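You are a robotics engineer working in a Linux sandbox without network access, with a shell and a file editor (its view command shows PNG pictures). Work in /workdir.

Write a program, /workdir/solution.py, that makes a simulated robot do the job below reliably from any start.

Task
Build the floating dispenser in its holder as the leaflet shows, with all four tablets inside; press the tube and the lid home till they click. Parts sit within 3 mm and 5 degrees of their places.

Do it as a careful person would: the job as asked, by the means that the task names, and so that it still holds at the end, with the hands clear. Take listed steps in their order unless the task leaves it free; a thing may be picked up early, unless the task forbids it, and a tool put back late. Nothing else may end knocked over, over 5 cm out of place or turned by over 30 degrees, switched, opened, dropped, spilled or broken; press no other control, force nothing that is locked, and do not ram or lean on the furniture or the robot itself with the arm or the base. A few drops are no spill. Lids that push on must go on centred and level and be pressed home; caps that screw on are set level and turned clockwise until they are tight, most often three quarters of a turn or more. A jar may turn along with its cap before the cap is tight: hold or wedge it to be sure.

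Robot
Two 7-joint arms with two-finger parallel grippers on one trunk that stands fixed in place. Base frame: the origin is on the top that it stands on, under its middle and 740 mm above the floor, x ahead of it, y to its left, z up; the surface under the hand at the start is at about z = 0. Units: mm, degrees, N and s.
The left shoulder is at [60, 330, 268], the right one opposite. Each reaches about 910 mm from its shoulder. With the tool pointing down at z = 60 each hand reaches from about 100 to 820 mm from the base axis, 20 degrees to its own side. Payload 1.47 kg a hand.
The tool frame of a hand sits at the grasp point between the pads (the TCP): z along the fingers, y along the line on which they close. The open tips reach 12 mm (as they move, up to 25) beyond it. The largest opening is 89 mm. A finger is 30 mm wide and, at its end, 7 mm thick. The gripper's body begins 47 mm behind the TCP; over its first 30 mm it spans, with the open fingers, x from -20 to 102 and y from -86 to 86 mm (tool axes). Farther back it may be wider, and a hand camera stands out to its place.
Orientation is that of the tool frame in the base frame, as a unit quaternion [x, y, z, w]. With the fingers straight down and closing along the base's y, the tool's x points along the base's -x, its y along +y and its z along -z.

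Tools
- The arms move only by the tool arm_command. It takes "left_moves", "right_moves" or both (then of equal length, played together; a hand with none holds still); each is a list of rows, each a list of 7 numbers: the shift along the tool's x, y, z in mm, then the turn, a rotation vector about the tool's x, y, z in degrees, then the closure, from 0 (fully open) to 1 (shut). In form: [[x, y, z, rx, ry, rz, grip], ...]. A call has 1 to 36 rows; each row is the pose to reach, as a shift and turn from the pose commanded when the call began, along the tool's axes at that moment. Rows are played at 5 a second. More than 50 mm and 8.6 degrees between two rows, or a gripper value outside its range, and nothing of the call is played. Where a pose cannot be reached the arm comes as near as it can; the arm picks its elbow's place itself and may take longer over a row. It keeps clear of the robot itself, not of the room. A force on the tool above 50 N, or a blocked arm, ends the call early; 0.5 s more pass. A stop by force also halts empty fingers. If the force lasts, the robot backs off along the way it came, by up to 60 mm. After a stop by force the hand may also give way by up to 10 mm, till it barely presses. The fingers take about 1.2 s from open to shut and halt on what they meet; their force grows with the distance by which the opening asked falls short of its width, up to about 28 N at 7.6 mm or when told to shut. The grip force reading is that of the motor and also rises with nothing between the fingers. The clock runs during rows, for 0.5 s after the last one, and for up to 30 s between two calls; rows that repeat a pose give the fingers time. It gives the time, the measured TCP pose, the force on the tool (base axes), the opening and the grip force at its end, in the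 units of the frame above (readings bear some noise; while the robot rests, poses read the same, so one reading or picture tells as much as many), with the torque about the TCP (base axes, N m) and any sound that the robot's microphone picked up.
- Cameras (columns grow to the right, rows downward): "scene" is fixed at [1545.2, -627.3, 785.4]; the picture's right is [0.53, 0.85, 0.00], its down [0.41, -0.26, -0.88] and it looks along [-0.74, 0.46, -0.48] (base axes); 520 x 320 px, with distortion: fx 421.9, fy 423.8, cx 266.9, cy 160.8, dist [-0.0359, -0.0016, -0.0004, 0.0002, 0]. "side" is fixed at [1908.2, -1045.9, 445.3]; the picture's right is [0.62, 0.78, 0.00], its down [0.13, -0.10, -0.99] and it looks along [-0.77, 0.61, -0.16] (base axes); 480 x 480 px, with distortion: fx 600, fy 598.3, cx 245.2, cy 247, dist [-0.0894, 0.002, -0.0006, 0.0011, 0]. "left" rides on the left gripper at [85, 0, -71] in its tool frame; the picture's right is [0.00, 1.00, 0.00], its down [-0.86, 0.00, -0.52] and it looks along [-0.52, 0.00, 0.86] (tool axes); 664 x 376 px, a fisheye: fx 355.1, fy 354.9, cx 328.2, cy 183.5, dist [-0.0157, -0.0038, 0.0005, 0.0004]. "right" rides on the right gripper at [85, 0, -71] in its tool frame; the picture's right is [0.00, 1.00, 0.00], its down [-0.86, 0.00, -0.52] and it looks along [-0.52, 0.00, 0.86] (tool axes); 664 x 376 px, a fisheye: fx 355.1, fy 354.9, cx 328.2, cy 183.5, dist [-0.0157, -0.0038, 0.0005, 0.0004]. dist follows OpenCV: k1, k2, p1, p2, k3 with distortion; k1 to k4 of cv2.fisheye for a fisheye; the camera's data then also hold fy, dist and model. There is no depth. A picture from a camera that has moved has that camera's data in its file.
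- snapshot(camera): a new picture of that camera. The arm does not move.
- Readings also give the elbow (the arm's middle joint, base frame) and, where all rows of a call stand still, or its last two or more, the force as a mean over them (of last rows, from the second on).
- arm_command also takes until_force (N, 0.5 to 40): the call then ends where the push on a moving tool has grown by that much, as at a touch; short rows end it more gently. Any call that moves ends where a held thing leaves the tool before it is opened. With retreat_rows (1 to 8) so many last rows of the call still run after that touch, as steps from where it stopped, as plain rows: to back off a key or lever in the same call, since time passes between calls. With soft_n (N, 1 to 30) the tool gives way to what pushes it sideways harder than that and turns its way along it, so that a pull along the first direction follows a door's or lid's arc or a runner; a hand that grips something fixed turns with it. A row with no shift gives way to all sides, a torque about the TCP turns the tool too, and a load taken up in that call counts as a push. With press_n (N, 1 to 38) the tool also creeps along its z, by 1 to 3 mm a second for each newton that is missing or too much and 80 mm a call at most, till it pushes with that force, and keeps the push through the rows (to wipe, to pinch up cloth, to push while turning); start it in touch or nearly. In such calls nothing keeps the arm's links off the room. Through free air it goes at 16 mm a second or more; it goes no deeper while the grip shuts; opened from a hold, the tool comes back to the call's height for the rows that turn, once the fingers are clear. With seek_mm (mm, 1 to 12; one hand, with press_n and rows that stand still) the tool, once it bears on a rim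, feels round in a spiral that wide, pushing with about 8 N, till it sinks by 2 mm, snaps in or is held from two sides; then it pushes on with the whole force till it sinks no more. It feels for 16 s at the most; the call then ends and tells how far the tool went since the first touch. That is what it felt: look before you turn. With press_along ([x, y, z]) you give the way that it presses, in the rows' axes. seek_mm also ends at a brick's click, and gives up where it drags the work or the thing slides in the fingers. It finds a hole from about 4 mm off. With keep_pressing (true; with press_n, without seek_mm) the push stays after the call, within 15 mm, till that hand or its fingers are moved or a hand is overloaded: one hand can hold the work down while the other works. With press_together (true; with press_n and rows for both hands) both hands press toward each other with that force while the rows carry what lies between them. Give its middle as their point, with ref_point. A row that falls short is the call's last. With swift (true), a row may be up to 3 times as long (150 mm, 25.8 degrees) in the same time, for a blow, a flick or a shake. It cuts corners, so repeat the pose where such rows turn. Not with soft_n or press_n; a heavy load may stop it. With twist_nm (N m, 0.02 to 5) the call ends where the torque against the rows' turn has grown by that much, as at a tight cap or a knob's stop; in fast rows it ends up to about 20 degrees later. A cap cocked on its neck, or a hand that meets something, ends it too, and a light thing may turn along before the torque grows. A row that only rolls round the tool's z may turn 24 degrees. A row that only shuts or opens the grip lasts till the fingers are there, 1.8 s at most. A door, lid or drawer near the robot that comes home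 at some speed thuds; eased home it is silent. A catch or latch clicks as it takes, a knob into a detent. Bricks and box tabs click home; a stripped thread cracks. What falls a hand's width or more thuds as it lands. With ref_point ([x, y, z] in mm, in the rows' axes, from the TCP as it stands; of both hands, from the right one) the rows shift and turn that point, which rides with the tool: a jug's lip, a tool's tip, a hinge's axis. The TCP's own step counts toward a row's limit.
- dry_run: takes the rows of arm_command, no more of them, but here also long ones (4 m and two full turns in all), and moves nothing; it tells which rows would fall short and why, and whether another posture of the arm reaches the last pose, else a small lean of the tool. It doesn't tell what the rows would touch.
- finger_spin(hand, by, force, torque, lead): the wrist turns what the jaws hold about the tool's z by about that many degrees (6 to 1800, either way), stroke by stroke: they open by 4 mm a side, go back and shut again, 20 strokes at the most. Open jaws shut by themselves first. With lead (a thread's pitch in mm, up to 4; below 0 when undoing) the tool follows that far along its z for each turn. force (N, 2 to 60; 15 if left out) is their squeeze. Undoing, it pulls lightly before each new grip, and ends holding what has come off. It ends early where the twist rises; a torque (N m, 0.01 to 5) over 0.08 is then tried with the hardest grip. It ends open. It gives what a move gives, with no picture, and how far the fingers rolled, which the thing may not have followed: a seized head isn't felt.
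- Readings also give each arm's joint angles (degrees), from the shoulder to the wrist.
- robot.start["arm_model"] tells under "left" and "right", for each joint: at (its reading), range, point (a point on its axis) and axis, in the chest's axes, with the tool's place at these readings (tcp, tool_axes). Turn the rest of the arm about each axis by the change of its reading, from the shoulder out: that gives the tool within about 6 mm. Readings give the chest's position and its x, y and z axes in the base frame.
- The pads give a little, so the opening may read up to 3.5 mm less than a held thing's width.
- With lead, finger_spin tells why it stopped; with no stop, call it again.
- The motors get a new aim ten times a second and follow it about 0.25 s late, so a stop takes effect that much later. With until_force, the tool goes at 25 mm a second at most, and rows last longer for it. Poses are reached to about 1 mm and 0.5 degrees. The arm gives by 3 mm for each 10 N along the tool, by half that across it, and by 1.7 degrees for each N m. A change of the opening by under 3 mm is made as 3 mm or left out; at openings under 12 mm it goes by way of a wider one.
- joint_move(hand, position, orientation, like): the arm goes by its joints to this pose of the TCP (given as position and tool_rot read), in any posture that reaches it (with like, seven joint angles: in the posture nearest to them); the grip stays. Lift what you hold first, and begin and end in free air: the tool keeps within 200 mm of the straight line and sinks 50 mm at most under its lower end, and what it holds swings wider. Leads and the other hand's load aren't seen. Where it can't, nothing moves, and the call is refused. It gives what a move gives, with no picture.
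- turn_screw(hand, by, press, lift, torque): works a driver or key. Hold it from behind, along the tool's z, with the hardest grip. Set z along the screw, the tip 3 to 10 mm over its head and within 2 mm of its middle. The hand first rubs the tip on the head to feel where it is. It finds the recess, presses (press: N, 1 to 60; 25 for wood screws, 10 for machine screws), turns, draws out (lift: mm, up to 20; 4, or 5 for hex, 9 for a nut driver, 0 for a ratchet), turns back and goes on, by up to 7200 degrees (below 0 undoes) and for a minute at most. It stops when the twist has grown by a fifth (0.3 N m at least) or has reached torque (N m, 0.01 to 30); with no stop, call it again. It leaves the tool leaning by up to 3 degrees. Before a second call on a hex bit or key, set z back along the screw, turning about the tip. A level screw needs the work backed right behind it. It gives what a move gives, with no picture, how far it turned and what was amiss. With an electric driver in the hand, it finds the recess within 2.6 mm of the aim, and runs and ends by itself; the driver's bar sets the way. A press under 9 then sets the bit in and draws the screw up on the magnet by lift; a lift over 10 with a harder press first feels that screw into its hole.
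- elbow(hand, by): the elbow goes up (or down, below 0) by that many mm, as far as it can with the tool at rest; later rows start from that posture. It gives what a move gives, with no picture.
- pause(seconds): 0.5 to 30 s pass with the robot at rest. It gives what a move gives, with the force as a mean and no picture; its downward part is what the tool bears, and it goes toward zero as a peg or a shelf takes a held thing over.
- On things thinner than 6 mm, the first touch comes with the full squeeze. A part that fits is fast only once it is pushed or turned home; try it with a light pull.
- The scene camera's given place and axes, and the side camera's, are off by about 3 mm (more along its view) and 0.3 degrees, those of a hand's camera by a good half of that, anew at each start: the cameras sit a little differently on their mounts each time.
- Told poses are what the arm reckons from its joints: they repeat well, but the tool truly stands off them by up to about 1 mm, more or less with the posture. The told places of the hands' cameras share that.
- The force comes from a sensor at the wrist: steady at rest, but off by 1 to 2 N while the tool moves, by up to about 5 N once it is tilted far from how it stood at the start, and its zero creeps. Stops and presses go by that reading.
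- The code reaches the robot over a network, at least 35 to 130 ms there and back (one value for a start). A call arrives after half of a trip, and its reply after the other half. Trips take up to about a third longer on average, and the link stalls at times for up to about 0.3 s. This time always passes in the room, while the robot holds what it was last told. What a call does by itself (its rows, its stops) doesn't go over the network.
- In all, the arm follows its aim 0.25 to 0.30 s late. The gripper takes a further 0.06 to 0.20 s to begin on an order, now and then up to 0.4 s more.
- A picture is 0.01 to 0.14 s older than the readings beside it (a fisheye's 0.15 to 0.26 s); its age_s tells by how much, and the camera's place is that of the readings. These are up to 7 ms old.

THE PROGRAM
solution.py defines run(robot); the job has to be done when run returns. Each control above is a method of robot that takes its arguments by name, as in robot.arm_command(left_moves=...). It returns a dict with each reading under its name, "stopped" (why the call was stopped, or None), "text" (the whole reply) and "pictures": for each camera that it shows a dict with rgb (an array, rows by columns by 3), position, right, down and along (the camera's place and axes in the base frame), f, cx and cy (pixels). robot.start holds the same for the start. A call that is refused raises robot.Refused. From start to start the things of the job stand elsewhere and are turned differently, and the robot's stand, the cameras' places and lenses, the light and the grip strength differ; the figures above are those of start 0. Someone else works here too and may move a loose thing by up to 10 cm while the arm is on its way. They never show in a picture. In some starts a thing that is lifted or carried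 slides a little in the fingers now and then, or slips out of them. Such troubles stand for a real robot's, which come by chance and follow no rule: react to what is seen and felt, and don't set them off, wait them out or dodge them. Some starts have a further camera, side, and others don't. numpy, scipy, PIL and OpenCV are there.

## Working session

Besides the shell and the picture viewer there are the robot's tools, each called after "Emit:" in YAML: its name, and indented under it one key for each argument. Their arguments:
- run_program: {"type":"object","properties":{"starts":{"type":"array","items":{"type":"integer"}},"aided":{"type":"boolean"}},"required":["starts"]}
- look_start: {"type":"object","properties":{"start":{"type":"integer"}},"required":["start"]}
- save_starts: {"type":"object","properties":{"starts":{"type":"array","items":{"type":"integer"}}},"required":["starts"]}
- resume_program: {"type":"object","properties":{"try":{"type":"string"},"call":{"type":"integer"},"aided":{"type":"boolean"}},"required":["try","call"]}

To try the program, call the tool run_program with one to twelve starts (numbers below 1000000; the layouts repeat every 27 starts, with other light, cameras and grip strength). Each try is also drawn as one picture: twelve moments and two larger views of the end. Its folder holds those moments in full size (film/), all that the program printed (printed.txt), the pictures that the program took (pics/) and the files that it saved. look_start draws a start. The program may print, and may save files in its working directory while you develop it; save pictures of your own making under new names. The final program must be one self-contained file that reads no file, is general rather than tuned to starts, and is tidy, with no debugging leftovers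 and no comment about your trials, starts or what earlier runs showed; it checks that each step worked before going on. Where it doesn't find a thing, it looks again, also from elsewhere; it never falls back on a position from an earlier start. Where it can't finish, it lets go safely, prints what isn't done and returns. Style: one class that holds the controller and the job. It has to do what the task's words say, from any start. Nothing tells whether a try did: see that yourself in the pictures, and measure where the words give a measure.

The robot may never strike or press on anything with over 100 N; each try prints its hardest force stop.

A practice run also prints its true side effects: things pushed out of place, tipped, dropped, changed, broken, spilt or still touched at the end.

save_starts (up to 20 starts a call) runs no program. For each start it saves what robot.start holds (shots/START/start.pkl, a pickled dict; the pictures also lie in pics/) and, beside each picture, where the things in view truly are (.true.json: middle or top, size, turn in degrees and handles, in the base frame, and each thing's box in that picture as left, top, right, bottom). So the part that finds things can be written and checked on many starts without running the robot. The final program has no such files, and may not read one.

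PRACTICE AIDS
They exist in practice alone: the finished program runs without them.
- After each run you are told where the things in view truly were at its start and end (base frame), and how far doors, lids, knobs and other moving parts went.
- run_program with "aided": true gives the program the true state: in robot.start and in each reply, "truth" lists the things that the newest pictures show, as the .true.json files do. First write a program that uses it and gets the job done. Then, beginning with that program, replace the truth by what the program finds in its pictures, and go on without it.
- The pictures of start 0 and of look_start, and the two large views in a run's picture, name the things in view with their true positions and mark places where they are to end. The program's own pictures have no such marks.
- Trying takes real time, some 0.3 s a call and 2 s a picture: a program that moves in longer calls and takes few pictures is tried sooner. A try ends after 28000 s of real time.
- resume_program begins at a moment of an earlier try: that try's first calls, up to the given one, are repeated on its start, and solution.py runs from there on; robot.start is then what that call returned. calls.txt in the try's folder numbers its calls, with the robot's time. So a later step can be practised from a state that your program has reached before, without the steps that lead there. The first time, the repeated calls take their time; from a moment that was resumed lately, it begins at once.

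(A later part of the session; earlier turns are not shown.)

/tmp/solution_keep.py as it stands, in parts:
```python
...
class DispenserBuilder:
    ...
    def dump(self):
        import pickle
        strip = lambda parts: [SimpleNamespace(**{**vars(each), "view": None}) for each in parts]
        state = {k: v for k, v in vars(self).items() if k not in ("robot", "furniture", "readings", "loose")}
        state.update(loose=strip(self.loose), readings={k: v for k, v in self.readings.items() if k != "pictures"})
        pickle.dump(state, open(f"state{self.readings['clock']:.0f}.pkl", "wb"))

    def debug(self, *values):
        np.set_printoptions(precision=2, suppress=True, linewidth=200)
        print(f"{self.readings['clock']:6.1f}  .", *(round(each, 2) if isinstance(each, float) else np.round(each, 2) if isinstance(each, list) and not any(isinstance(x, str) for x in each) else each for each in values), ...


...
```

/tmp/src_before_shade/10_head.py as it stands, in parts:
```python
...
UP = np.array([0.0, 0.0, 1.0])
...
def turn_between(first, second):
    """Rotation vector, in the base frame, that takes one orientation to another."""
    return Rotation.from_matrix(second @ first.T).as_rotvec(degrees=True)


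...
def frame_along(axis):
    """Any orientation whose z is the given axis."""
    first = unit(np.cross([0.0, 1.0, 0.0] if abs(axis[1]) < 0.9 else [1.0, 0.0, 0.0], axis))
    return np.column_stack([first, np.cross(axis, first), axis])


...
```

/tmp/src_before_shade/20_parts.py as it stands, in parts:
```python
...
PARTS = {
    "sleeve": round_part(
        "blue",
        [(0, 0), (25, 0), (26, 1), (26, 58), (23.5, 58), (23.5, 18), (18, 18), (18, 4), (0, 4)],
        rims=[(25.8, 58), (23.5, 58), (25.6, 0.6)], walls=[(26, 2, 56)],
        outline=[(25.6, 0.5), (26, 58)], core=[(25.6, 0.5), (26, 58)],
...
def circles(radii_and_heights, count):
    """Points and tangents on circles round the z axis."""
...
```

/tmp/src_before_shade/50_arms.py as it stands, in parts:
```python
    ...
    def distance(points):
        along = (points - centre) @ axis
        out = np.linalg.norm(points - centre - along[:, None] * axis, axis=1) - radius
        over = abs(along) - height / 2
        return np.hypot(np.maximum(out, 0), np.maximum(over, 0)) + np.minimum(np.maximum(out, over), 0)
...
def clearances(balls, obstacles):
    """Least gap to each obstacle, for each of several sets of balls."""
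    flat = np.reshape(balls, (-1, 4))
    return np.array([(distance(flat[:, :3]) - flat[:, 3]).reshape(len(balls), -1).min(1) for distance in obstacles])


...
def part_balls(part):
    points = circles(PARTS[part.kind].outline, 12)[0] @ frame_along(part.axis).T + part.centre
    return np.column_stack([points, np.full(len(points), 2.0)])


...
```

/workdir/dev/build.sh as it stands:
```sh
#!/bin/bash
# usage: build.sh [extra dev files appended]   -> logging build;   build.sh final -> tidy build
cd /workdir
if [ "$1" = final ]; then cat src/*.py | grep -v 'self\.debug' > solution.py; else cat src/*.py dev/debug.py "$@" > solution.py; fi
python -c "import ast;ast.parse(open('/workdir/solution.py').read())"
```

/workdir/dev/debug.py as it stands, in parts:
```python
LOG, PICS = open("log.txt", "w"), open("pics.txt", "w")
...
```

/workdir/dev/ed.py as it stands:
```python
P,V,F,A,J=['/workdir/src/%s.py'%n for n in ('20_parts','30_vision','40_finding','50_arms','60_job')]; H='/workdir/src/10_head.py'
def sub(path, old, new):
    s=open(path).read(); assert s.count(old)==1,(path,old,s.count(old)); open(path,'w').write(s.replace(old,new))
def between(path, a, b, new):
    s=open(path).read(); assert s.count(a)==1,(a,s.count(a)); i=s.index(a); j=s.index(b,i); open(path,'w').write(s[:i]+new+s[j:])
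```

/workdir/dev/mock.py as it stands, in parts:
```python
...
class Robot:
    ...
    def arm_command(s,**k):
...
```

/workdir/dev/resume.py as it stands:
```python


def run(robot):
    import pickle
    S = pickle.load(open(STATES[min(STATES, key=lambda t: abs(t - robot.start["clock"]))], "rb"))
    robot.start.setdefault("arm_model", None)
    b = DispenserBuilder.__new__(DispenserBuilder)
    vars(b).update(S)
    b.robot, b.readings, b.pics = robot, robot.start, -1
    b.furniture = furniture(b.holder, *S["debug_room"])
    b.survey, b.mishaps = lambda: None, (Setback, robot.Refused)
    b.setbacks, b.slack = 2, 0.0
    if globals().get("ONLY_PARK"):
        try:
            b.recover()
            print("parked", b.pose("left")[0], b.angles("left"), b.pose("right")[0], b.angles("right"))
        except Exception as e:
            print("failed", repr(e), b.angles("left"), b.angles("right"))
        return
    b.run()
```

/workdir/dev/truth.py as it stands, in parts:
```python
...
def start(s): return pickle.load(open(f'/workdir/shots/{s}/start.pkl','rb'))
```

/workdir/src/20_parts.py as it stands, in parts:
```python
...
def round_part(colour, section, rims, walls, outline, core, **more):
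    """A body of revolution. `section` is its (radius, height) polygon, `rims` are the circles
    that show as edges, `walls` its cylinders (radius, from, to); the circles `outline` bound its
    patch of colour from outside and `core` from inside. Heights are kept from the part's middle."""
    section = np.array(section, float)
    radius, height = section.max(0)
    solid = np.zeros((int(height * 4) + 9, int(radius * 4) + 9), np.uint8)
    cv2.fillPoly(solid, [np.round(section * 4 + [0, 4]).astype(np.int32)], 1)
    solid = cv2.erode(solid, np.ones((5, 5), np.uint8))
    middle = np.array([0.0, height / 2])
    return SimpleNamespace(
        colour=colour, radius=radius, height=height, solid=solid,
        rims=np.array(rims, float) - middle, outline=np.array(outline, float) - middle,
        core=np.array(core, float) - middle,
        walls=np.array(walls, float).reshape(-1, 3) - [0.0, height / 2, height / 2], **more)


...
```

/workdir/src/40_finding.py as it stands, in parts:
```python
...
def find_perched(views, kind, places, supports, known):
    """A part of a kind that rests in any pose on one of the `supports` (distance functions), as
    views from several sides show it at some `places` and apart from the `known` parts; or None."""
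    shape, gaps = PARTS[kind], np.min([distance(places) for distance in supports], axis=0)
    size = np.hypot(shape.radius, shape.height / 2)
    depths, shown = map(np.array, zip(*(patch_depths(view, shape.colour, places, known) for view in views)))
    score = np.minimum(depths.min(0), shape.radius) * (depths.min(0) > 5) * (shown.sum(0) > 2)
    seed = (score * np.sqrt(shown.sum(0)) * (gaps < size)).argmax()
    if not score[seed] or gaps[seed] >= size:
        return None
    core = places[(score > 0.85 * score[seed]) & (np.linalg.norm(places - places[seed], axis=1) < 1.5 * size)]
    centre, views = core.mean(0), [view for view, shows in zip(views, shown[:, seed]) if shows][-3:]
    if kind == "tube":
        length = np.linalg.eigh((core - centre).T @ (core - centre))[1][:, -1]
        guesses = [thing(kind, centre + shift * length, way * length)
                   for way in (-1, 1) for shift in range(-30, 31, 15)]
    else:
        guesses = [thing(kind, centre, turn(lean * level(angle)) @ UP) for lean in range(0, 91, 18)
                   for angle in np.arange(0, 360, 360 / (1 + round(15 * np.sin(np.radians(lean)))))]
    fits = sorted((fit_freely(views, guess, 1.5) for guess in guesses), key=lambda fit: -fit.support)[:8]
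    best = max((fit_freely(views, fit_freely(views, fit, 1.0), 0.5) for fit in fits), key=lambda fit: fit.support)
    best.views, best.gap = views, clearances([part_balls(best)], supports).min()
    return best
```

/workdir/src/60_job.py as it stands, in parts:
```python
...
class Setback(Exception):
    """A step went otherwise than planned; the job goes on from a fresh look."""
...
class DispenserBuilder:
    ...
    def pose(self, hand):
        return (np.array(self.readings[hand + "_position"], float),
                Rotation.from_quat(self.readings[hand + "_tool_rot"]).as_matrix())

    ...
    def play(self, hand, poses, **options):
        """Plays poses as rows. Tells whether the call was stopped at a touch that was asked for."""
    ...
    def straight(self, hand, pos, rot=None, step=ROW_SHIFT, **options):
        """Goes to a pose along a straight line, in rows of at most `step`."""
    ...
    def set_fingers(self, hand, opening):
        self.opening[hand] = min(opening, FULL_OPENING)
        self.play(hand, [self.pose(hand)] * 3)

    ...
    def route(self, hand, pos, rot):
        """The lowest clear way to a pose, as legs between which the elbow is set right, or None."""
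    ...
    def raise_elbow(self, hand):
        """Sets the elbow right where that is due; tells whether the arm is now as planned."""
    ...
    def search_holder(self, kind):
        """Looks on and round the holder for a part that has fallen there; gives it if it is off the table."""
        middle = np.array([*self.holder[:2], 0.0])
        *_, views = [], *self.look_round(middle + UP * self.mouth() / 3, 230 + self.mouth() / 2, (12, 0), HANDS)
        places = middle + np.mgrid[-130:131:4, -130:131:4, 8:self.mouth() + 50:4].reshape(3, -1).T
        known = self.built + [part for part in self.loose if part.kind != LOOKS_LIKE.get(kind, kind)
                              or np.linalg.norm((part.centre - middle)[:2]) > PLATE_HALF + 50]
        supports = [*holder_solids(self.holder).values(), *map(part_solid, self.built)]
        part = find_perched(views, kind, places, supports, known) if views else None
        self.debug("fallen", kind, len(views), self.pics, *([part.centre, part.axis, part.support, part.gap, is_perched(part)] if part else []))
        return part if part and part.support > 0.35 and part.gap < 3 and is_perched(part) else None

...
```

View /workdir/dev/a.png

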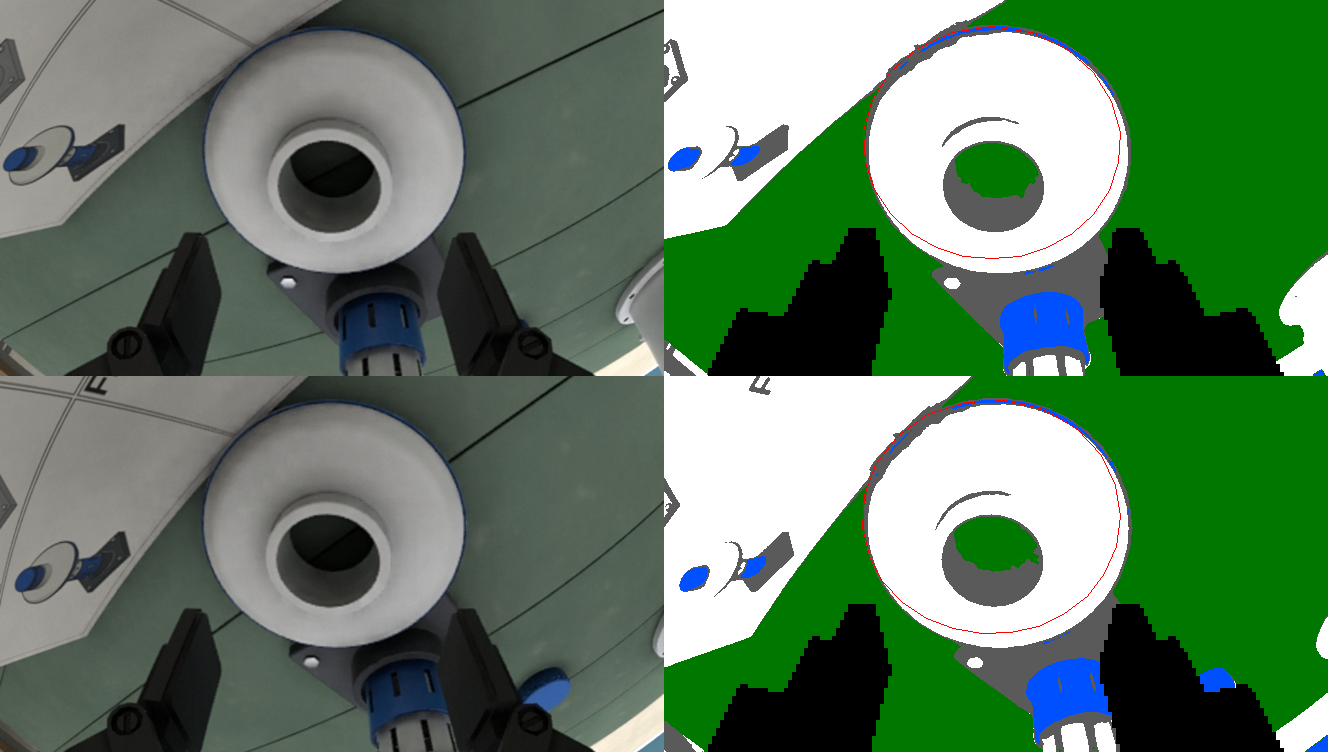

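```bash
cd /workdir; cat > /tmp/t8.py <<'E'
import glob,re,os,collections
C=collections.Counter(); n=0
for d in sorted(glob.glob('/workdir/runs/0[3-6]*_start*')):
    s=int(d.split('start')[1])
    if s<100 or not os.path.exists(d+'/printed.txt') or not os.path.exists(d+'/log.txt'): continue
    P=open(d+'/printed.txt').read(); L=open(d+'/log.txt').read(); n+=1
    if 'dropped' in L: continue
    sl=re.findall(r'setback: the (\w+) slipped|setback: (stopped in row \d+ \(\w+ hand\): the held)',L)
    for a,b in sl: C[a or 'other']+=1
    if 'Done:' not in P: print(os.path.basename(d),[a or 'other' for a,b in sl],P.strip().splitlines()[-1][:120])
print(n,C)
E
python /tmp/t8.py; grep -h "\. slip" runs/06[23]*/log.txt runs/05[5-7]*/log.txt | sed 's/stopped in//; s/: the held.*one//' | head -50
```

```text
030_start143 [] the ballast had landed on its edge
 353.5  . slip  row 5 (left hand) [469.4 305.  234.1] 23.0
 402.2  . slip  row 5 (right hand) [454.5 162.5 235.9] 40.3
 257.4  . slip  row 4 (left hand) [ 256.1 -175.8  105.5] 21.6
 302.7  . slip  row 4 (left hand) [ 374.6 -249.2  105.1] 2.1
1382.0  . slip  row 4 (right hand) [279.1  51.2 217. ] 0.0
 366.9  . slip  row 4 (right hand) [164.6  75.1 105.1] 2.0
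 113.1  . slip  row 4 (right hand) [ 636.1 -220.2  105.2] 24.8
 258.9  . slip  row 4 (left hand) [671.2  34.5 217.8] 0.0
 189.0  . slip  row 4 (right hand) [ 370.7 -365.3  103.6] 17.7
 237.2  . slip  row 3 (right hand) [213.9  -3.8 177.4] 26.5
 463.6  . slip  row 4 (right hand) [ 299.1 -549.8  105.3] 2.8
 366.7  . slip  row 4 (left hand) [ 274.5 -235.5  216.5] 0.0
 278.0  . slip  row 4 (left hand) [565.8  67.7 215.9] 0.0
 366.5  . slip  row 4 (left hand) [236.3 285.9 105.1] 36.3
 161.6  . slip  row 6 (right hand) [429.9  48.7 194.4] 12.5
 311.9  . slip  row 4 (left hand) [547.5  95.8 216.8] 0.0
 132.4  . slip  row 2 (right hand) [295.6  75.  169.6] 21.6Traceback (most recent call last):
  File "/tmp/t8.py", line 10, in <module>
    if 'Done:' not in P: print(os.path.basename(d),[a or 'other' for a,b in sl],P.strip().splitlines()[-1][:120])
                                                                                ~~~~~~~~~~~~~~~~~~~~~~^^^^
IndexError: list index out of range
```

```bash
cd /workdir; sed -i 's/P.strip().splitlines()\[-1\]\[:120\]/(P.strip().splitlines() or [""])[-1][:120]/' /tmp/t8.py; python /tmp/t8.py | tail -25; cat dev/debug.py; grep -h -B2 -A1 "\. slip" runs/063*/log.txt runs/062*/log.txt | grep -E "grip|setback" | awk '{print $1,$3,$4,$5,$6}' | paste - - | head -20
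```

```text
030_start143 [] the ballast had landed on its edge
032_start147 [] 
056_start179 ['tube', 'tablet'] Not done: the tablet is not in; the float is not in; the lid is not in.
063_start202 ['other'] Not done: the float is not in; the lid is not in.
63 Counter({'tablet': 13, 'tube': 6, 'ballast': 4, 'float': 4, 'lid': 1, 'other': 1})


LOG, PICS = open("log.txt", "w"), open("pics.txt", "w")


def _note(self, text):
    print(f"{self.readings['clock']:6.1f} s  {text}", file=LOG, flush=True)
    if text.startswith("setback"):
        print(f"{self.readings['clock']:6.1f} s  {text[:100]}")
        self.dump()
        import sys, traceback
        if isinstance(sys.exc_info()[1], (ValueError, IndexError, cv2.error)):
            print("ODD ERROR"); traceback.print_exc(file=LOG)


def _picture(self, hand):
    self.pics = getattr(self, "pics", -1) + 1
    print(self.pics, hand, self.width(hand), *self.mounts[hand], file=PICS, flush=True)


def _dump(self):
    import pickle
    strip = lambda parts: [SimpleNamespace(**{**vars(each), "view": None}) for each in parts]
    state = {k: v for k, v in vars(self).items() if k not in ("robot", "furniture", "readings", "loose", "survey", "mishaps")}
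    state.update(loose=strip(self.loose), readings={k: v for k, v in self.readings.items() if k != "pictures"})
    pickle.dump(state, open(f"state{self.readings['clock']:.0f}.pkl", "wb"))


def _debug(self, *values):
    np.set_printoptions(precision=2, suppress=True, linewidth=200)
    print(f"{self.readings['clock']:6.1f}  .", *(round(each, 2) if isinstance(each, float) else np.round(each, 2) if isinstance(each, list) and not any(isinstance(x, str) for x in each) else each for each in values), file=LOG, flush=True)


DispenserBuilder.note, DispenserBuilder.debug_picture, DispenserBuilder.dump, DispenserBuilder.debug = _note, _picture, _dump, _debug

_play = DispenserBuilder.play


def _watched(self, hand, poses, **options):
    try:
        return _play(self, hand, poses, **options)
    finally:
        if self.furniture and len(self.parked_arm) == 2:
            gap = clearances([arm_balls(self.chains[hand], self.angles(hand))], self.furniture.values()).min()
            if gap < 6:
                self.debug("ARMGAP", hand, float(gap), self.angles(hand))


DispenserBuilder.play = _watched
365.6 grip tablet 35.6 27.5	366.9 setback: the tablet slipped
111.8 grip tube 43.9 26.8	113.1 setback: the tube slipped
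258.9 setback: the tablet slipped	185.7 grip lid 52.9 27.1
189.0 setback: the lid slipped	237.2 setback: the tube slipped
462.1 grip tablet 35.6 27.7	463.6 setback: the tablet slipped
366.7 setback: the tablet slipped	353.5 setback: the float slipped
402.2 setback: the float slipped	255.8 grip tablet 36.0 27.0
257.4 setback: the tablet slipped	301.2 grip tablet 35.1 28.1
302.7 setback: the tablet slipped	1378.0 grip tablet 35.6 27.4
1382.0 setback: the tablet slipped	
```

```bash
cd /workdir; cat > /tmp/e2.py <<'E'
exec(open('/workdir/dev/ed.py').read())
sub(P,'''        colour=colour, radius=radius, height=height, solid=solid,
''','''        colour=colour, radius=radius, height=height, solid=solid, section=section - middle,
''')
sub(F,'''    best.views, best.gap = views, clearances([part_balls(best)], supports).min()
''','''    skin = circles(shape.section, 48)[0] @ frame_along(best.axis).T + best.centre
    best.views, best.gap = views, min(distance(skin).min() for distance in supports)
''')
sub(J,"part.support > 0.35 and part.gap < 3 and","part.support > 0.35 and part.gap < 4 and")
E
python /tmp/e2.py; cat > /tmp/cfg2.py <<'E'
STATES={392.4:"/workdir/runs/063_start202/state392.pkl"}
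E
bash dev/build.sh /tmp/cfg2.py dev/resume.py
cat > dev/slip.py <<'E'


class Slipping(DispenserBuilder):
    """Lets parts go at a random row of their carrying."""
    def travel(self, hand, pos, rot):
        kind = self.held and self.held.kind
        if kind in self.plan and self.rng.random() < (0.6 if kind == "tube" else 1):
            legs = self.route(hand, pos, rot)
            if legs and sum(map(len, legs)) > 2:
                self.plan.remove(kind)
                self.setbacks = 0
                count = int(self.rng.integers(sum(map(len, legs))))
                for leg in legs:
                    self.raise_elbow(hand)
                    if count >= len(leg):
                        count -= len(leg)
                        self.play(hand, leg + leg[-1:])
                        continue
                    poses = (leg + leg[-1:] * 4)[:count + 4][:36]
                    p, r = self.pose(hand)
                    rows = [[*(a - p) @ r, *turn_between(r, b) @ r, 1.0 if i < count else 1 - min(PARTS[kind].width + 12, 89) / 89] for i, (a, b) in enumerate(poses)]
                    self.readings = self.robot.arm_command(**{hand + "_moves": np.array(rows).tolist()})
                    print(f"{self.readings['clock']:6.1f} s  dropped {kind} at {np.round(self.pose(hand)[0])}")
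                    self.debug("dropped", kind, self.pose(hand)[0])
                    held, self.held = self.held, None
                    self.set_fingers(hand, PARTS[kind].width + 12)
                    if np.linalg.norm(self.pose(hand)[0][:2] - self.holder[:2]) < 90:
                        self.straight(hand, self.pose(hand)[0] + 20 * UP)
                    self.held = held
                    self.set_fingers(hand, 0.0)
                    raise Setback("not dropped")
        return super().travel(hand, pos, rot)

    def note(self, text):
        print(f"{self.readings['clock']:6.1f} s  {text}", file=LOG, flush=True)
        if text.startswith("setback"):
            self.dump()
            if self.setbacks in (3, 9):
                print(f"{self.readings['clock']:6.1f} s  [{self.setbacks}] {text[:70]}")


MOST_SETBACKS = 10


def run(robot):
    b = Slipping(robot)
    b.rng = np.random.default_rng(int(abs(robot.start["pictures"]["left"]["rgb"].astype(int).sum())))
    b.plan = list(KINDS)
    b.run()
E
```

```text
(no output)
```

Emit:
resume_program:
  try: "063_start202"
  call: 271

```text
start 202: the program ran to its end; ended at 589 s after 110 calls; force stops 0; side effects: none; picture: runs/064_start202/film.png
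truly, at the start (base frame, mm): flow sleeve middle [152.0, 155.0, 29.0], turned -93.0 degrees; ballast weight middle [385.0, -31.0, 7.0], turned 176.0 degrees; biofilm tablet middle [288.0, -188.0, 8.0], turned 17.0 degrees; biofilm tablet middle [219.0, -194.0, 8.0], turned 26.0 degrees; biofilm tablet middle [372.0, 128.0, 8.0], turned -101.0 degrees; biofilm tablet middle [379.0, -141.0, 8.0], turned -25.0 degrees; float middle [219.0, 300.0, 19.0], turned 70.0 degrees; tablet tube middle [138.0, -4.0, 27.0], turned 151.0 degrees; dispenser lid middle [135.0, -126.0, 9.0], turned 35.0 degrees; leaflet middle [549.0, -71.0, 133.0], turned -87.0 degrees
truly, at the end (base frame, mm): flow sleeve middle [279.0, -50.0, 41.0], turned -103.0 degrees; ballast weight middle [278.0, -51.0, 23.0], turned -178.0 degrees; biofilm tablet middle [279.0, -50.0, 74.0], turned 24.0 degrees; biofilm tablet middle [280.0, -50.0, 90.0], turned 29.0 degrees; biofilm tablet middle [279.0, -51.0, 42.0], turned -107.0 degrees; biofilm tablet middle [279.0, -51.0, 58.0], turned -3.0 degrees; float middle [279.0, -50.0, 123.0], turned 43.0 degrees; tablet tube middle [279.0, -50.0, 93.0], turned -175.0 degrees; dispenser lid middle [279.0, -50.0, 151.0], turned 88.0 degrees
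 517.0 s  setback: the holder is out of this hand's reach
Done: the dispenser is built.
```

```bash
cd /workdir; printf '\nKINDS=["sleeve","ballast","tube","tablet","float","lid"]\n' > /tmp/cfg3.py; bash dev/build.sh /tmp/cfg3.py dev/slip.py
```

```text
(no output)
```

Emit:
run_program:
  starts: [1,2,3,4,5,6,7,8,9,10,11,12]
  aided: true

```text
start 1: the program ran to its end; ended at 842 s after 527 calls; force stops 0; side effects: none; picture: runs/065_start1/film.png
truly, at the start (base frame, mm): flow sleeve middle [218.0, 137.0, 29.0], turned 70.0 degrees; ballast weight middle [161.0, -51.0, 7.0], turned -75.0 degrees; biofilm tablet middle [395.0, 154.0, 8.0], turned 99.0 degrees; biofilm tablet middle [257.0, -175.0, 8.0], turned 176.0 degrees; biofilm tablet middle [200.0, -272.0, 8.0], turned -127.0 degrees; biofilm tablet middle [400.0, 57.0, 8.0], turned -58.0 degrees; float middle [521.0, 242.0, 19.0], turned 170.0 degrees; tablet tube middle [435.0, -187.0, 27.0], turned -89.0 degrees; dispenser lid middle [230.0, 19.0, 9.0], turned -20.0 degrees; leaflet middle [654.0, -173.0, 133.0], turned -91.0 degrees
truly, at the end (base frame, mm): flow sleeve middle [331.0, -49.0, 41.0], turned 141.0 degrees; ballast weight middle [329.0, -49.0, 23.0], turned 11.0 degrees; biofilm tablet middle [331.0, -49.0, 42.0], turned 40.0 degrees; biofilm tablet middle [329.0, -49.0, 58.0], turned -175.0 degrees; biofilm tablet middle [332.0, -49.0, 74.0], turned -66.0 degrees; biofilm tablet middle [330.0, -50.0, 90.0], turned -62.0 degrees; float middle [331.0, -49.0, 123.0], turned -174.0 degrees; tablet tube middle [331.0, -49.0, 93.0], turned -154.0 degrees; dispenser lid middle [330.0, -49.0, 151.0], turned -35.0 degrees
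  72.5 s  dropped sleeve at [329. -50. 123.]
 261.5 s  dropped ballast at [331. -49. 132.]
 369.5 s  dropped tube at [ 437. -153.  173.]
 459.3 s  dropped tablet at [401.  57. 216.]
 682.3 s  dropped lid at [250. 150. 100.]
 721.0 s  dropped float at [330. -49. 235.]
Done: the dispenser is built.

start 2: the program ran to its end; ended at 894 s after 553 calls; force stops 0; side effects: none; picture: runs/065_start2/film.png
truly, at the start (base frame, mm): flow sleeve middle [281.0, 92.0, 29.0], turned 24.0 degrees; ballast weight middle [387.0, 57.0, 7.0], turned -48.0 degrees; biofilm tablet middle [195.0, 202.0, 8.0], turned 41.0 degrees; biofilm tablet middle [226.0, -207.0, 8.0], turned -84.0 degrees; biofilm tablet middle [187.0, -103.0, 8.0], turned -178.0 degrees; biofilm tablet middle [454.0, 52.0, 8.0], turned -21.0 degrees; float middle [456.0, 321.0, 19.0], turned -153.0 degrees; tablet tube middle [367.0, -111.0, 27.0], turned 53.0 degrees; dispenser lid middle [124.0, -17.0, 9.0], turned -87.0 degrees; leaflet middle [622.0, -65.0, 133.0], turned -94.0 degrees
truly, at the end (base frame, mm): flow sleeve middle [280.0, -49.0, 41.0], turned -61.0 degrees; ballast weight middle [280.0, -50.0, 23.0], turned 94.0 degrees; biofilm tablet middle [280.0, -48.0, 90.0], turned 46.0 degrees; biofilm tablet middle [281.0, -50.0, 58.0], turned -66.0 degrees; biofilm tablet middle [280.0, -50.0, 74.0], turned -168.0 degrees; biofilm tablet middle [281.0, -49.0, 42.0], turned -57.0 degrees; float middle [279.0, -49.0, 123.0], turned 64.0 degrees; tablet tube middle [280.0, -49.0, 93.0], turned 93.0 degrees; dispenser lid middle [280.0, -49.0, 151.0], turned -115.0 degrees
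  79.2 s  dropped sleeve at [280. -50. 122.]
 197.6 s  dropped ballast at [281. -50. 130.]
 446.7 s  dropped tablet at [ 357. -260.  109.]
 474.7 s  dropped lid at [236.  99. 104.]
 750.6 s  dropped float at [282. -50. 235.]
Done: the dispenser is built.

start 3: the program ran to its end; ended at 1001 s after 593 calls; force stops 0; side effects: none; picture: runs/065_start3/film.png
truly, at the start (base frame, mm): flow sleeve middle [472.0, 223.0, 29.0], turned 35.0 degrees; ballast weight middle [285.0, 162.0, 7.0], turned 87.0 degrees; biofilm tablet middle [364.0, -236.0, 8.0], turned 130.0 degrees; biofilm tablet middle [415.0, -86.0, 8.0], turned 86.0 degrees; biofilm tablet middle [220.0, 83.0, 8.0], turned 19.0 degrees; biofilm tablet middle [482.0, 57.0, 8.0], turned 33.0 degrees; float middle [324.0, 354.0, 19.0], turned -8.0 degrees; tablet tube middle [123.0, 121.0, 27.0], turned -93.0 degrees; dispenser lid middle [125.0, -90.0, 9.0], turned -142.0 degrees; leaflet middle [645.0, -134.0, 133.0], turned -90.0 degrees
truly, at the end (base frame, mm): flow sleeve middle [330.0, 50.0, 41.0], turned 44.0 degrees; ballast weight middle [330.0, 49.0, 23.0], turned 52.0 degrees; biofilm tablet middle [329.0, 50.0, 58.0], turned 124.0 degrees; biofilm tablet middle [330.0, 51.0, 42.0], turned 76.0 degrees; biofilm tablet middle [330.0, 51.0, 74.0], turned -7.0 degrees; biofilm tablet middle [330.0, 50.0, 90.0], turned 55.0 degrees; float middle [330.0, 50.0, 123.0], turned -45.0 degrees; tablet tube middle [330.0, 50.0, 93.0], turned 100.0 degrees; dispenser lid middle [330.0, 50.0, 151.0], turned -98.0 degrees
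  72.0 s  dropped sleeve at [351.  80. 120.]
 339.7 s  [3] setback: the ballast slipped out of the fingers
 361.4 s  dropped ballast at [330.  50. 129.]
 514.8 s  dropped tube at [261. -97. 118.]
 654.8 s  dropped tablet at [482.  58. 216.]
 818.5 s  dropped float at [324. 354. 235.]
 876.3 s  dropped lid at [283.  -2. 212.]
Done: the dispenser is built.

start 4: the program ran to its end; ended at 1505 s after 907 calls; force stops 0; side effects: none; picture: runs/065_start4/film.png
truly, at the start (base frame, mm): flow sleeve middle [168.0, 232.0, 29.0], turned 113.0 degrees; ballast weight middle [214.0, 306.0, 7.0], turned 165.0 degrees; biofilm tablet middle [422.0, 45.0, 8.0], turned 175.0 degrees; biofilm tablet middle [358.0, -103.0, 8.0], turned -154.0 degrees; biofilm tablet middle [166.0, 76.0, 8.0], turned -173.0 degrees; biofilm tablet middle [182.0, -82.0, 8.0], turned 146.0 degrees; float middle [499.0, 364.0, 19.0], turned 169.0 degrees; tablet tube middle [327.0, 270.0, 27.0], turned 166.0 degrees; dispenser lid middle [303.0, 164.0, 9.0], turned 63.0 degrees; leaflet middle [636.0, 25.0, 133.0], turned -94.0 degrees
truly, at the end (base frame, mm): flow sleeve middle [280.0, 50.0, 41.0], turned 16.0 degrees; ballast weight middle [279.0, 51.0, 23.0], turned 123.0 degrees; biofilm tablet middle [279.0, 50.0, 42.0], turned 150.0 degrees; biofilm tablet middle [279.0, 51.0, 74.0], turned -140.0 degrees; biofilm tablet middle [280.0, 51.0, 90.0], turned 172.0 degrees; biofilm tablet middle [278.0, 50.0, 58.0], turned 160.0 degrees; float middle [487.0, 182.0, 19.0], turned 137.0 degrees; tablet tube middle [280.0, 50.0, 93.0], turned 25.0 degrees; dispenser lid middle [363.0, 220.0, 9.0], turned 59.0 degrees
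 278.4 s  dropped sleeve at [301. 207. 118.]
 417.0 s  dropped ballast at [383.  99. 106.]
 505.7 s  dropped tube at [335. 482. 172.]
 608.6 s  dropped tablet at [280.  51. 216.]
 815.4 s  dropped lid at [375. 224. 101.]
 854.7 s  dropped float at [279.  51. 234.]
 947.9 s  [3] setback: the float is not where or as it was seen
1390.8 s  [9] setback: the float is not seen in its place
Stopped: the float is not where or as it was seen.
Not done: the float is not in; the lid is not in.

start 5: the program ran to its end; ended at 857 s after 516 calls; force stops 0; side effects: none; picture: runs/065_start5/film.png
truly, at the start (base frame, mm): flow sleeve middle [600.0, -149.0, 29.0], turned 51.0 degrees; ballast weight middle [446.0, 150.0, 7.0], turned -81.0 degrees; biofilm tablet middle [366.0, 99.0, 8.0], turned -66.0 degrees; biofilm tablet middle [277.0, -45.0, 8.0], turned -143.0 degrees; biofilm tablet middle [425.0, -24.0, 8.0], turned -21.0 degrees; biofilm tablet middle [452.0, 65.0, 8.0], turned -99.0 degrees; float middle [664.0, 155.0, 19.0], turned 148.0 degrees; tablet tube middle [780.0, -164.0, 27.0], turned 11.0 degrees; dispenser lid middle [447.0, -164.0, 9.0], turned -77.0 degrees; leaflet middle [415.0, -384.0, 133.0], turned -174.0 degrees
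truly, at the end (base frame, mm): flow sleeve middle [550.0, -31.0, 41.0], turned 119.0 degrees; ballast weight middle [549.0, -31.0, 23.0], turned 165.0 degrees; biofilm tablet middle [549.0, -30.0, 42.0], turned -42.0 degrees; biofilm tablet middle [552.0, -30.0, 74.0], turned -158.0 degrees; biofilm tablet middle [550.0, -30.0, 90.0], turned 116.0 degrees; biofilm tablet middle [549.0, -31.0, 58.0], turned -110.0 degrees; float middle [551.0, -30.0, 123.0], turned 132.0 degrees; tablet tube middle [550.0, -31.0, 93.0], turned -177.0 degrees; dispenser lid middle [550.0, -31.0, 151.0], turned -36.0 degrees; leaflet middle [415.0, -384.0, 133.0], turned -174.0 degrees
  74.6 s  dropped sleeve at [549. -30. 123.]
 228.7 s  dropped ballast at [551. -29. 130.]
 355.8 s  dropped tube at [ 658. -172.  176.]
 451.4 s  dropped tablet at [551. -31. 216.]
 694.6 s  dropped float at [574.  -2. 235.]
 810.3 s  dropped lid at [ 447. -162.  212.]
Done: the dispenser is built.

start 6: the program ran to its end; ended at 701 s after 436 calls; force stops 0; side effects: none; picture: runs/065_start6/film.png
truly, at the start (base frame, mm): flow sleeve middle [227.0, 17.0, 29.0], turned -103.0 degrees; ballast weight middle [240.0, -61.0, 7.0], turned -126.0 degrees; biofilm tablet middle [416.0, 26.0, 8.0], turned 72.0 degrees; biofilm tablet middle [111.0, -422.0, 8.0], turned 119.0 degrees; biofilm tablet middle [451.0, -89.0, 8.0], turned -77.0 degrees; biofilm tablet middle [389.0, -304.0, 8.0], turned 124.0 degrees; float middle [370.0, 225.0, 19.0], turned -4.0 degrees; tablet tube middle [192.0, 171.0, 27.0], turned -142.0 degrees; dispenser lid middle [190.0, -171.0, 9.0], turned -125.0 degrees; leaflet middle [662.0, -338.0, 133.0], turned -78.0 degrees
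truly, at the end (base frame, mm): flow sleeve middle [330.0, -151.0, 41.0], turned 166.0 degrees; ballast weight middle [330.0, -152.0, 23.0], turned -122.0 degrees; biofilm tablet middle [329.0, -150.0, 58.0], turned 78.0 degrees; biofilm tablet middle [330.0, -151.0, 90.0], turned -159.0 degrees; biofilm tablet middle [330.0, -150.0, 42.0], turned -66.0 degrees; biofilm tablet middle [329.0, -151.0, 74.0], turned 152.0 degrees; float middle [331.0, -150.0, 123.0], turned 64.0 degrees; tablet tube middle [330.0, -151.0, 93.0], turned 34.0 degrees; dispenser lid middle [330.0, -151.0, 151.0], turned -99.0 degrees
  75.7 s  dropped sleeve at [ 330. -150.  123.]
 209.2 s  dropped ballast at [ 330. -150.  130.]
 234.1 s  dropped lid at [241.  18. 105.]
 268.7 s  dropped tube at [248.  89. 310.]
 396.0 s  dropped tablet at [416.  26. 217.]
 557.4 s  dropped float at [ 331. -151.  234.]
Done: the dispenser is built.

start 7: the program ran to its end; ended at 1476 s after 900 calls; force stops 0; side effects: none; picture: runs/065_start7/film.png
truly, at the start (base frame, mm): flow sleeve middle [478.0, 115.0, 29.0], turned 83.0 degrees; ballast weight middle [286.0, -80.0, 7.0], turned -10.0 degrees; biofilm tablet middle [738.0, -78.0, 8.0], turned 157.0 degrees; biofilm tablet middle [364.0, -22.0, 8.0], turned 163.0 degrees; biofilm tablet middle [400.0, -200.0, 8.0], turned 113.0 degrees; biofilm tablet middle [673.0, 33.0, 8.0], turned 80.0 degrees; float middle [268.0, 158.0, 19.0], turned 56.0 degrees; tablet tube middle [595.0, -194.0, 27.0], turned 150.0 degrees; dispenser lid middle [623.0, 113.0, 9.0], turned 33.0 degrees; leaflet middle [592.0, 342.0, 133.0], turned 1.0 degrees
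truly, at the end (base frame, mm): flow sleeve middle [501.0, -20.0, 41.0], turned -177.0 degrees; ballast weight middle [501.0, -20.0, 23.0], turned -121.0 degrees; biofilm tablet middle [501.0, -21.0, 74.0], turned 165.0 degrees; biofilm tablet middle [501.0, -19.0, 90.0], turned 146.0 degrees; biofilm tablet middle [501.0, -20.0, 42.0], turned 128.0 degrees; biofilm tablet middle [500.0, -20.0, 58.0], turned 84.0 degrees; float middle [501.0, -20.0, 123.0], turned 42.0 degrees; tablet tube middle [501.0, -20.0, 93.0], turned -125.0 degrees; dispenser lid middle [501.0, -20.0, 151.0], turned -78.0 degrees; leaflet middle [592.0, 342.0, 133.0], turned 1.0 degrees
  69.8 s  dropped sleeve at [501. -20. 123.]
 204.1 s  dropped ballast at [499. -17. 131.]
 352.8 s  [3] setback: the fingers closed to 35.5 mm, which is no ballast
 644.1 s  dropped tube at [ 608. -205.  172.]
 740.3 s  dropped tablet at [322. -34. 215.]
 941.2 s  dropped float at [267. 158. 235.]
 999.1 s  dropped lid at [501. -22. 212.]
1171.3 s  [3] setback: the lid did not come to hand
Done: the dispenser is built.

start 8: the program ran to its end; ended at 728 s after 441 calls; force stops 0; side effects: none; picture: runs/065_start8/film.png
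truly, at the start (base frame, mm): flow sleeve middle [278.0, 209.0, 29.0], turned -65.0 degrees; ballast weight middle [206.0, 128.0, 7.0], turned 165.0 degrees; biofilm tablet middle [196.0, 208.0, 8.0], turned 28.0 degrees; biofilm tablet middle [467.0, -17.0, 8.0], turned -26.0 degrees; biofilm tablet middle [443.0, 50.0, 8.0], turned -128.0 degrees; biofilm tablet middle [381.0, -183.0, 8.0], turned 157.0 degrees; float middle [231.0, 375.0, 19.0], turned 173.0 degrees; tablet tube middle [170.0, -56.0, 27.0], turned -146.0 degrees; dispenser lid middle [369.0, 203.0, 9.0], turned 17.0 degrees; leaflet middle [639.0, 16.0, 133.0], turned -87.0 degrees
truly, at the end (base frame, mm): flow sleeve middle [330.0, 49.0, 41.0], turned -113.0 degrees; ballast weight middle [329.0, 50.0, 23.0], turned 154.0 degrees; biofilm tablet middle [329.0, 49.0, 74.0], turned -90.0 degrees; biofilm tablet middle [331.0, 50.0, 42.0], turned -49.0 degrees; biofilm tablet middle [329.0, 49.0, 58.0], turned -140.0 degrees; biofilm tablet middle [331.0, 49.0, 90.0], turned 160.0 degrees; float middle [330.0, 49.0, 123.0], turned 102.0 degrees; tablet tube middle [330.0, 49.0, 93.0], turned 61.0 degrees; dispenser lid middle [330.0, 49.0, 151.0], turned -5.0 degrees
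  83.5 s  dropped sleeve at [329.  50. 122.]
 240.2 s  dropped ballast at [329.  51. 129.]
 355.1 s  dropped tablet at [449. 322. 104.]
 608.8 s  dropped float at [377. 401. 127.]
 684.1 s  dropped lid at [368. 204. 213.]
Done: the dispenser is built.

start 9: the program ran to its end; ended at 623 s after 407 calls; force stops 0; side effects: none; picture: runs/065_start9/film.png
truly, at the start (base frame, mm): flow sleeve middle [369.0, -199.0, 29.0], turned -37.0 degrees; ballast weight middle [340.0, -95.0, 7.0], turned -149.0 degrees; biofilm tablet middle [742.0, 109.0, 8.0], turned -9.0 degrees; biofilm tablet middle [630.0, -158.0, 8.0], turned 165.0 degrees; biofilm tablet middle [417.0, 99.0, 8.0], turned -155.0 degrees; biofilm tablet middle [810.0, -227.0, 8.0], turned -118.0 degrees; float middle [256.0, 159.0, 19.0], turned 156.0 degrees; tablet tube middle [619.0, 119.0, 27.0], turned 152.0 degrees; dispenser lid middle [780.0, 16.0, 9.0], turned 106.0 degrees; leaflet middle [591.0, 341.0, 133.0], turned 0.0 degrees
truly, at the end (base frame, mm): flow sleeve middle [601.0, -21.0, 41.0], turned -26.0 degrees; ballast weight middle [601.0, -20.0, 23.0], turned -165.0 degrees; biofilm tablet middle [600.0, -22.0, 42.0], turned -27.0 degrees; biofilm tablet middle [600.0, -20.0, 58.0], turned 179.0 degrees; biofilm tablet middle [602.0, -21.0, 74.0], turned -177.0 degrees; biofilm tablet middle [600.0, -21.0, 90.0], turned -106.0 degrees; float middle [601.0, -21.0, 123.0], turned 101.0 degrees; tablet tube middle [601.0, -21.0, 93.0], turned 170.0 degrees; dispenser lid middle [601.0, -21.0, 151.0], turned 90.0 degrees; leaflet middle [591.0, 341.0, 133.0], turned 0.0 degrees
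  69.0 s  dropped sleeve at [518. -94. 118.]
 136.9 s  dropped ballast at [522. -31. 123.]
 246.6 s  dropped tablet at [734. 103. 155.]
 274.9 s  dropped lid at [ 670. -203.  103.]
 542.7 s  dropped float at [484.  76. 235.]
Done: the dispenser is built.

start 10: the program ran to its end; ended at 924 s after 561 calls; force stops 0; side effects: none; picture: runs/065_start10/film.png
truly, at the start (base frame, mm): flow sleeve middle [147.0, -41.0, 29.0], turned -59.0 degrees; ballast weight middle [103.0, 84.0, 7.0], turned -117.0 degrees; biofilm tablet middle [217.0, -488.0, 8.0], turned -78.0 degrees; biofilm tablet middle [401.0, -103.0, 8.0], turned -48.0 degrees; biofilm tablet middle [390.0, -265.0, 8.0], turned -108.0 degrees; biofilm tablet middle [147.0, -153.0, 8.0], turned 71.0 degrees; float middle [277.0, 211.0, 19.0], turned -28.0 degrees; tablet tube middle [273.0, 23.0, 27.0], turned 25.0 degrees; dispenser lid middle [226.0, -325.0, 9.0], turned -50.0 degrees; leaflet middle [578.0, -346.0, 133.0], turned -88.0 degrees
truly, at the end (base frame, mm): flow sleeve middle [280.0, -149.0, 41.0], turned -146.0 degrees; ballast weight middle [280.0, -148.0, 23.0], turned -84.0 degrees; biofilm tablet middle [281.0, -149.0, 90.0], turned -20.0 degrees; biofilm tablet middle [280.0, -150.0, 42.0], turned -53.0 degrees; biofilm tablet middle [280.0, -151.0, 58.0], turned -84.0 degrees; biofilm tablet middle [280.0, -150.0, 74.0], turned 124.0 degrees; float middle [280.0, -149.0, 123.0], turned -96.0 degrees; tablet tube middle [280.0, -149.0, 93.0], turned -62.0 degrees; dispenser lid middle [280.0, -149.0, 151.0], turned -36.0 degrees; leaflet middle [578.0, -346.0, 133.0], turned -88.0 degrees
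  91.5 s  dropped sleeve at [ 249. -131.  120.]
 161.2 s  [3] setback: the sleeve can't be taken where it is
 348.4 s  dropped ballast at [250. -63. 121.]
 444.5 s  dropped tablet at [224. -11. 107.]
 471.9 s  dropped lid at [ 378. -403.  106.]
 536.6 s  dropped tube at [332.  56. 175.]
 848.6 s  dropped float at [394.  68. 235.]
Done: the dispenser is built.

start 11: the program ran to its end; ended at 790 s after 500 calls; force stops 0; side effects: none; picture: runs/065_start11/film.png
truly, at the start (base frame, mm): flow sleeve middle [269.0, 147.0, 29.0], turned 4.0 degrees; ballast weight middle [243.0, -16.0, 7.0], turned 89.0 degrees; biofilm tablet middle [313.0, 2.0, 8.0], turned -101.0 degrees; biofilm tablet middle [254.0, -294.0, 8.0], turned -118.0 degrees; biofilm tablet middle [487.0, -242.0, 8.0], turned -64.0 degrees; biofilm tablet middle [415.0, -209.0, 8.0], turned -161.0 degrees; float middle [493.0, 188.0, 19.0], turned -3.0 degrees; tablet tube middle [453.0, -56.0, 27.0], turned -86.0 degrees; dispenser lid middle [172.0, -186.0, 9.0], turned -8.0 degrees; leaflet middle [635.0, -191.0, 133.0], turned -91.0 degrees
truly, at the end (base frame, mm): flow sleeve middle [331.0, -100.0, 41.0], turned -2.0 degrees; ballast weight middle [331.0, -99.0, 23.0], turned -11.0 degrees; biofilm tablet middle [330.0, -100.0, 90.0], turned -114.0 degrees; biofilm tablet middle [331.0, -98.0, 58.0], turned -107.0 degrees; biofilm tablet middle [331.0, -100.0, 42.0], turned -22.0 degrees; biofilm tablet middle [332.0, -100.0, 74.0], turned -154.0 degrees; float middle [331.0, -99.0, 123.0], turned -32.0 degrees; tablet tube middle [331.0, -100.0, 93.0], turned -108.0 degrees; dispenser lid middle [331.0, -100.0, 151.0], turned 10.0 degrees
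  75.2 s  dropped sleeve at [324.   4. 117.]
 226.5 s  dropped ballast at [ 329. -100.  130.]
 320.7 s  [3] setback: the ballast is not where or as it was seen
 365.8 s  dropped tablet at [ 357. -311.  105.]
 389.1 s  dropped lid at [ 365. -264.  106.]
 651.7 s  dropped float at [360. -73. 234.]
Done: the dispenser is built.

start 12: the program ran to its end; ended at 1211 s after 721 calls; force stops 0; side effects: none; picture: runs/065_start12/film.png
truly, at the start (base frame, mm): flow sleeve middle [342.0, 45.0, 29.0], turned -164.0 degrees; ballast weight middle [234.0, -69.0, 7.0], turned 133.0 degrees; biofilm tablet middle [322.0, -257.0, 8.0], turned 59.0 degrees; biofilm tablet middle [398.0, -269.0, 8.0], turned 3.0 degrees; biofilm tablet middle [447.0, -11.0, 8.0], turned -130.0 degrees; biofilm tablet middle [458.0, -97.0, 8.0], turned 164.0 degrees; float middle [263.0, 242.0, 19.0], turned 0.0 degrees; tablet tube middle [502.0, 120.0, 27.0], turned 179.0 degrees; dispenser lid middle [157.0, -130.0, 9.0], turned -132.0 degrees; leaflet middle [600.0, -334.0, 133.0], turned -91.0 degrees
truly, at the end (base frame, mm): flow sleeve middle [330.0, -151.0, 41.0], turned 173.0 degrees; ballast weight middle [330.0, -151.0, 23.0], turned 84.0 degrees; biofilm tablet middle [330.0, -151.0, 90.0], turned 62.0 degrees; biofilm tablet middle [330.0, -151.0, 42.0], turned 51.0 degrees; biofilm tablet middle [329.0, -152.0, 74.0], turned -127.0 degrees; biofilm tablet middle [329.0, -150.0, 58.0], turned 158.0 degrees; float middle [330.0, -151.0, 123.0], turned -41.0 degrees; tablet tube middle [330.0, -151.0, 93.0], turned 149.0 degrees; dispenser lid middle [330.0, -151.0, 151.0], turned 155.0 degrees
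  75.2 s  dropped sleeve at [ 330. -149.  123.]
 237.0 s  dropped ballast at [ 330. -151.  129.]
 591.3 s  dropped tube at [511. 125. 185.]
 647.6 s  dropped tablet at [448. -12. 216.]
 808.0 s  dropped float at [ 394. -109.  235.]
 933.0 s  dropped lid at [ 328. -152.  212.]
1113.2 s  [3] setback: the lid is not seen in its place
Done: the dispenser is built.
```

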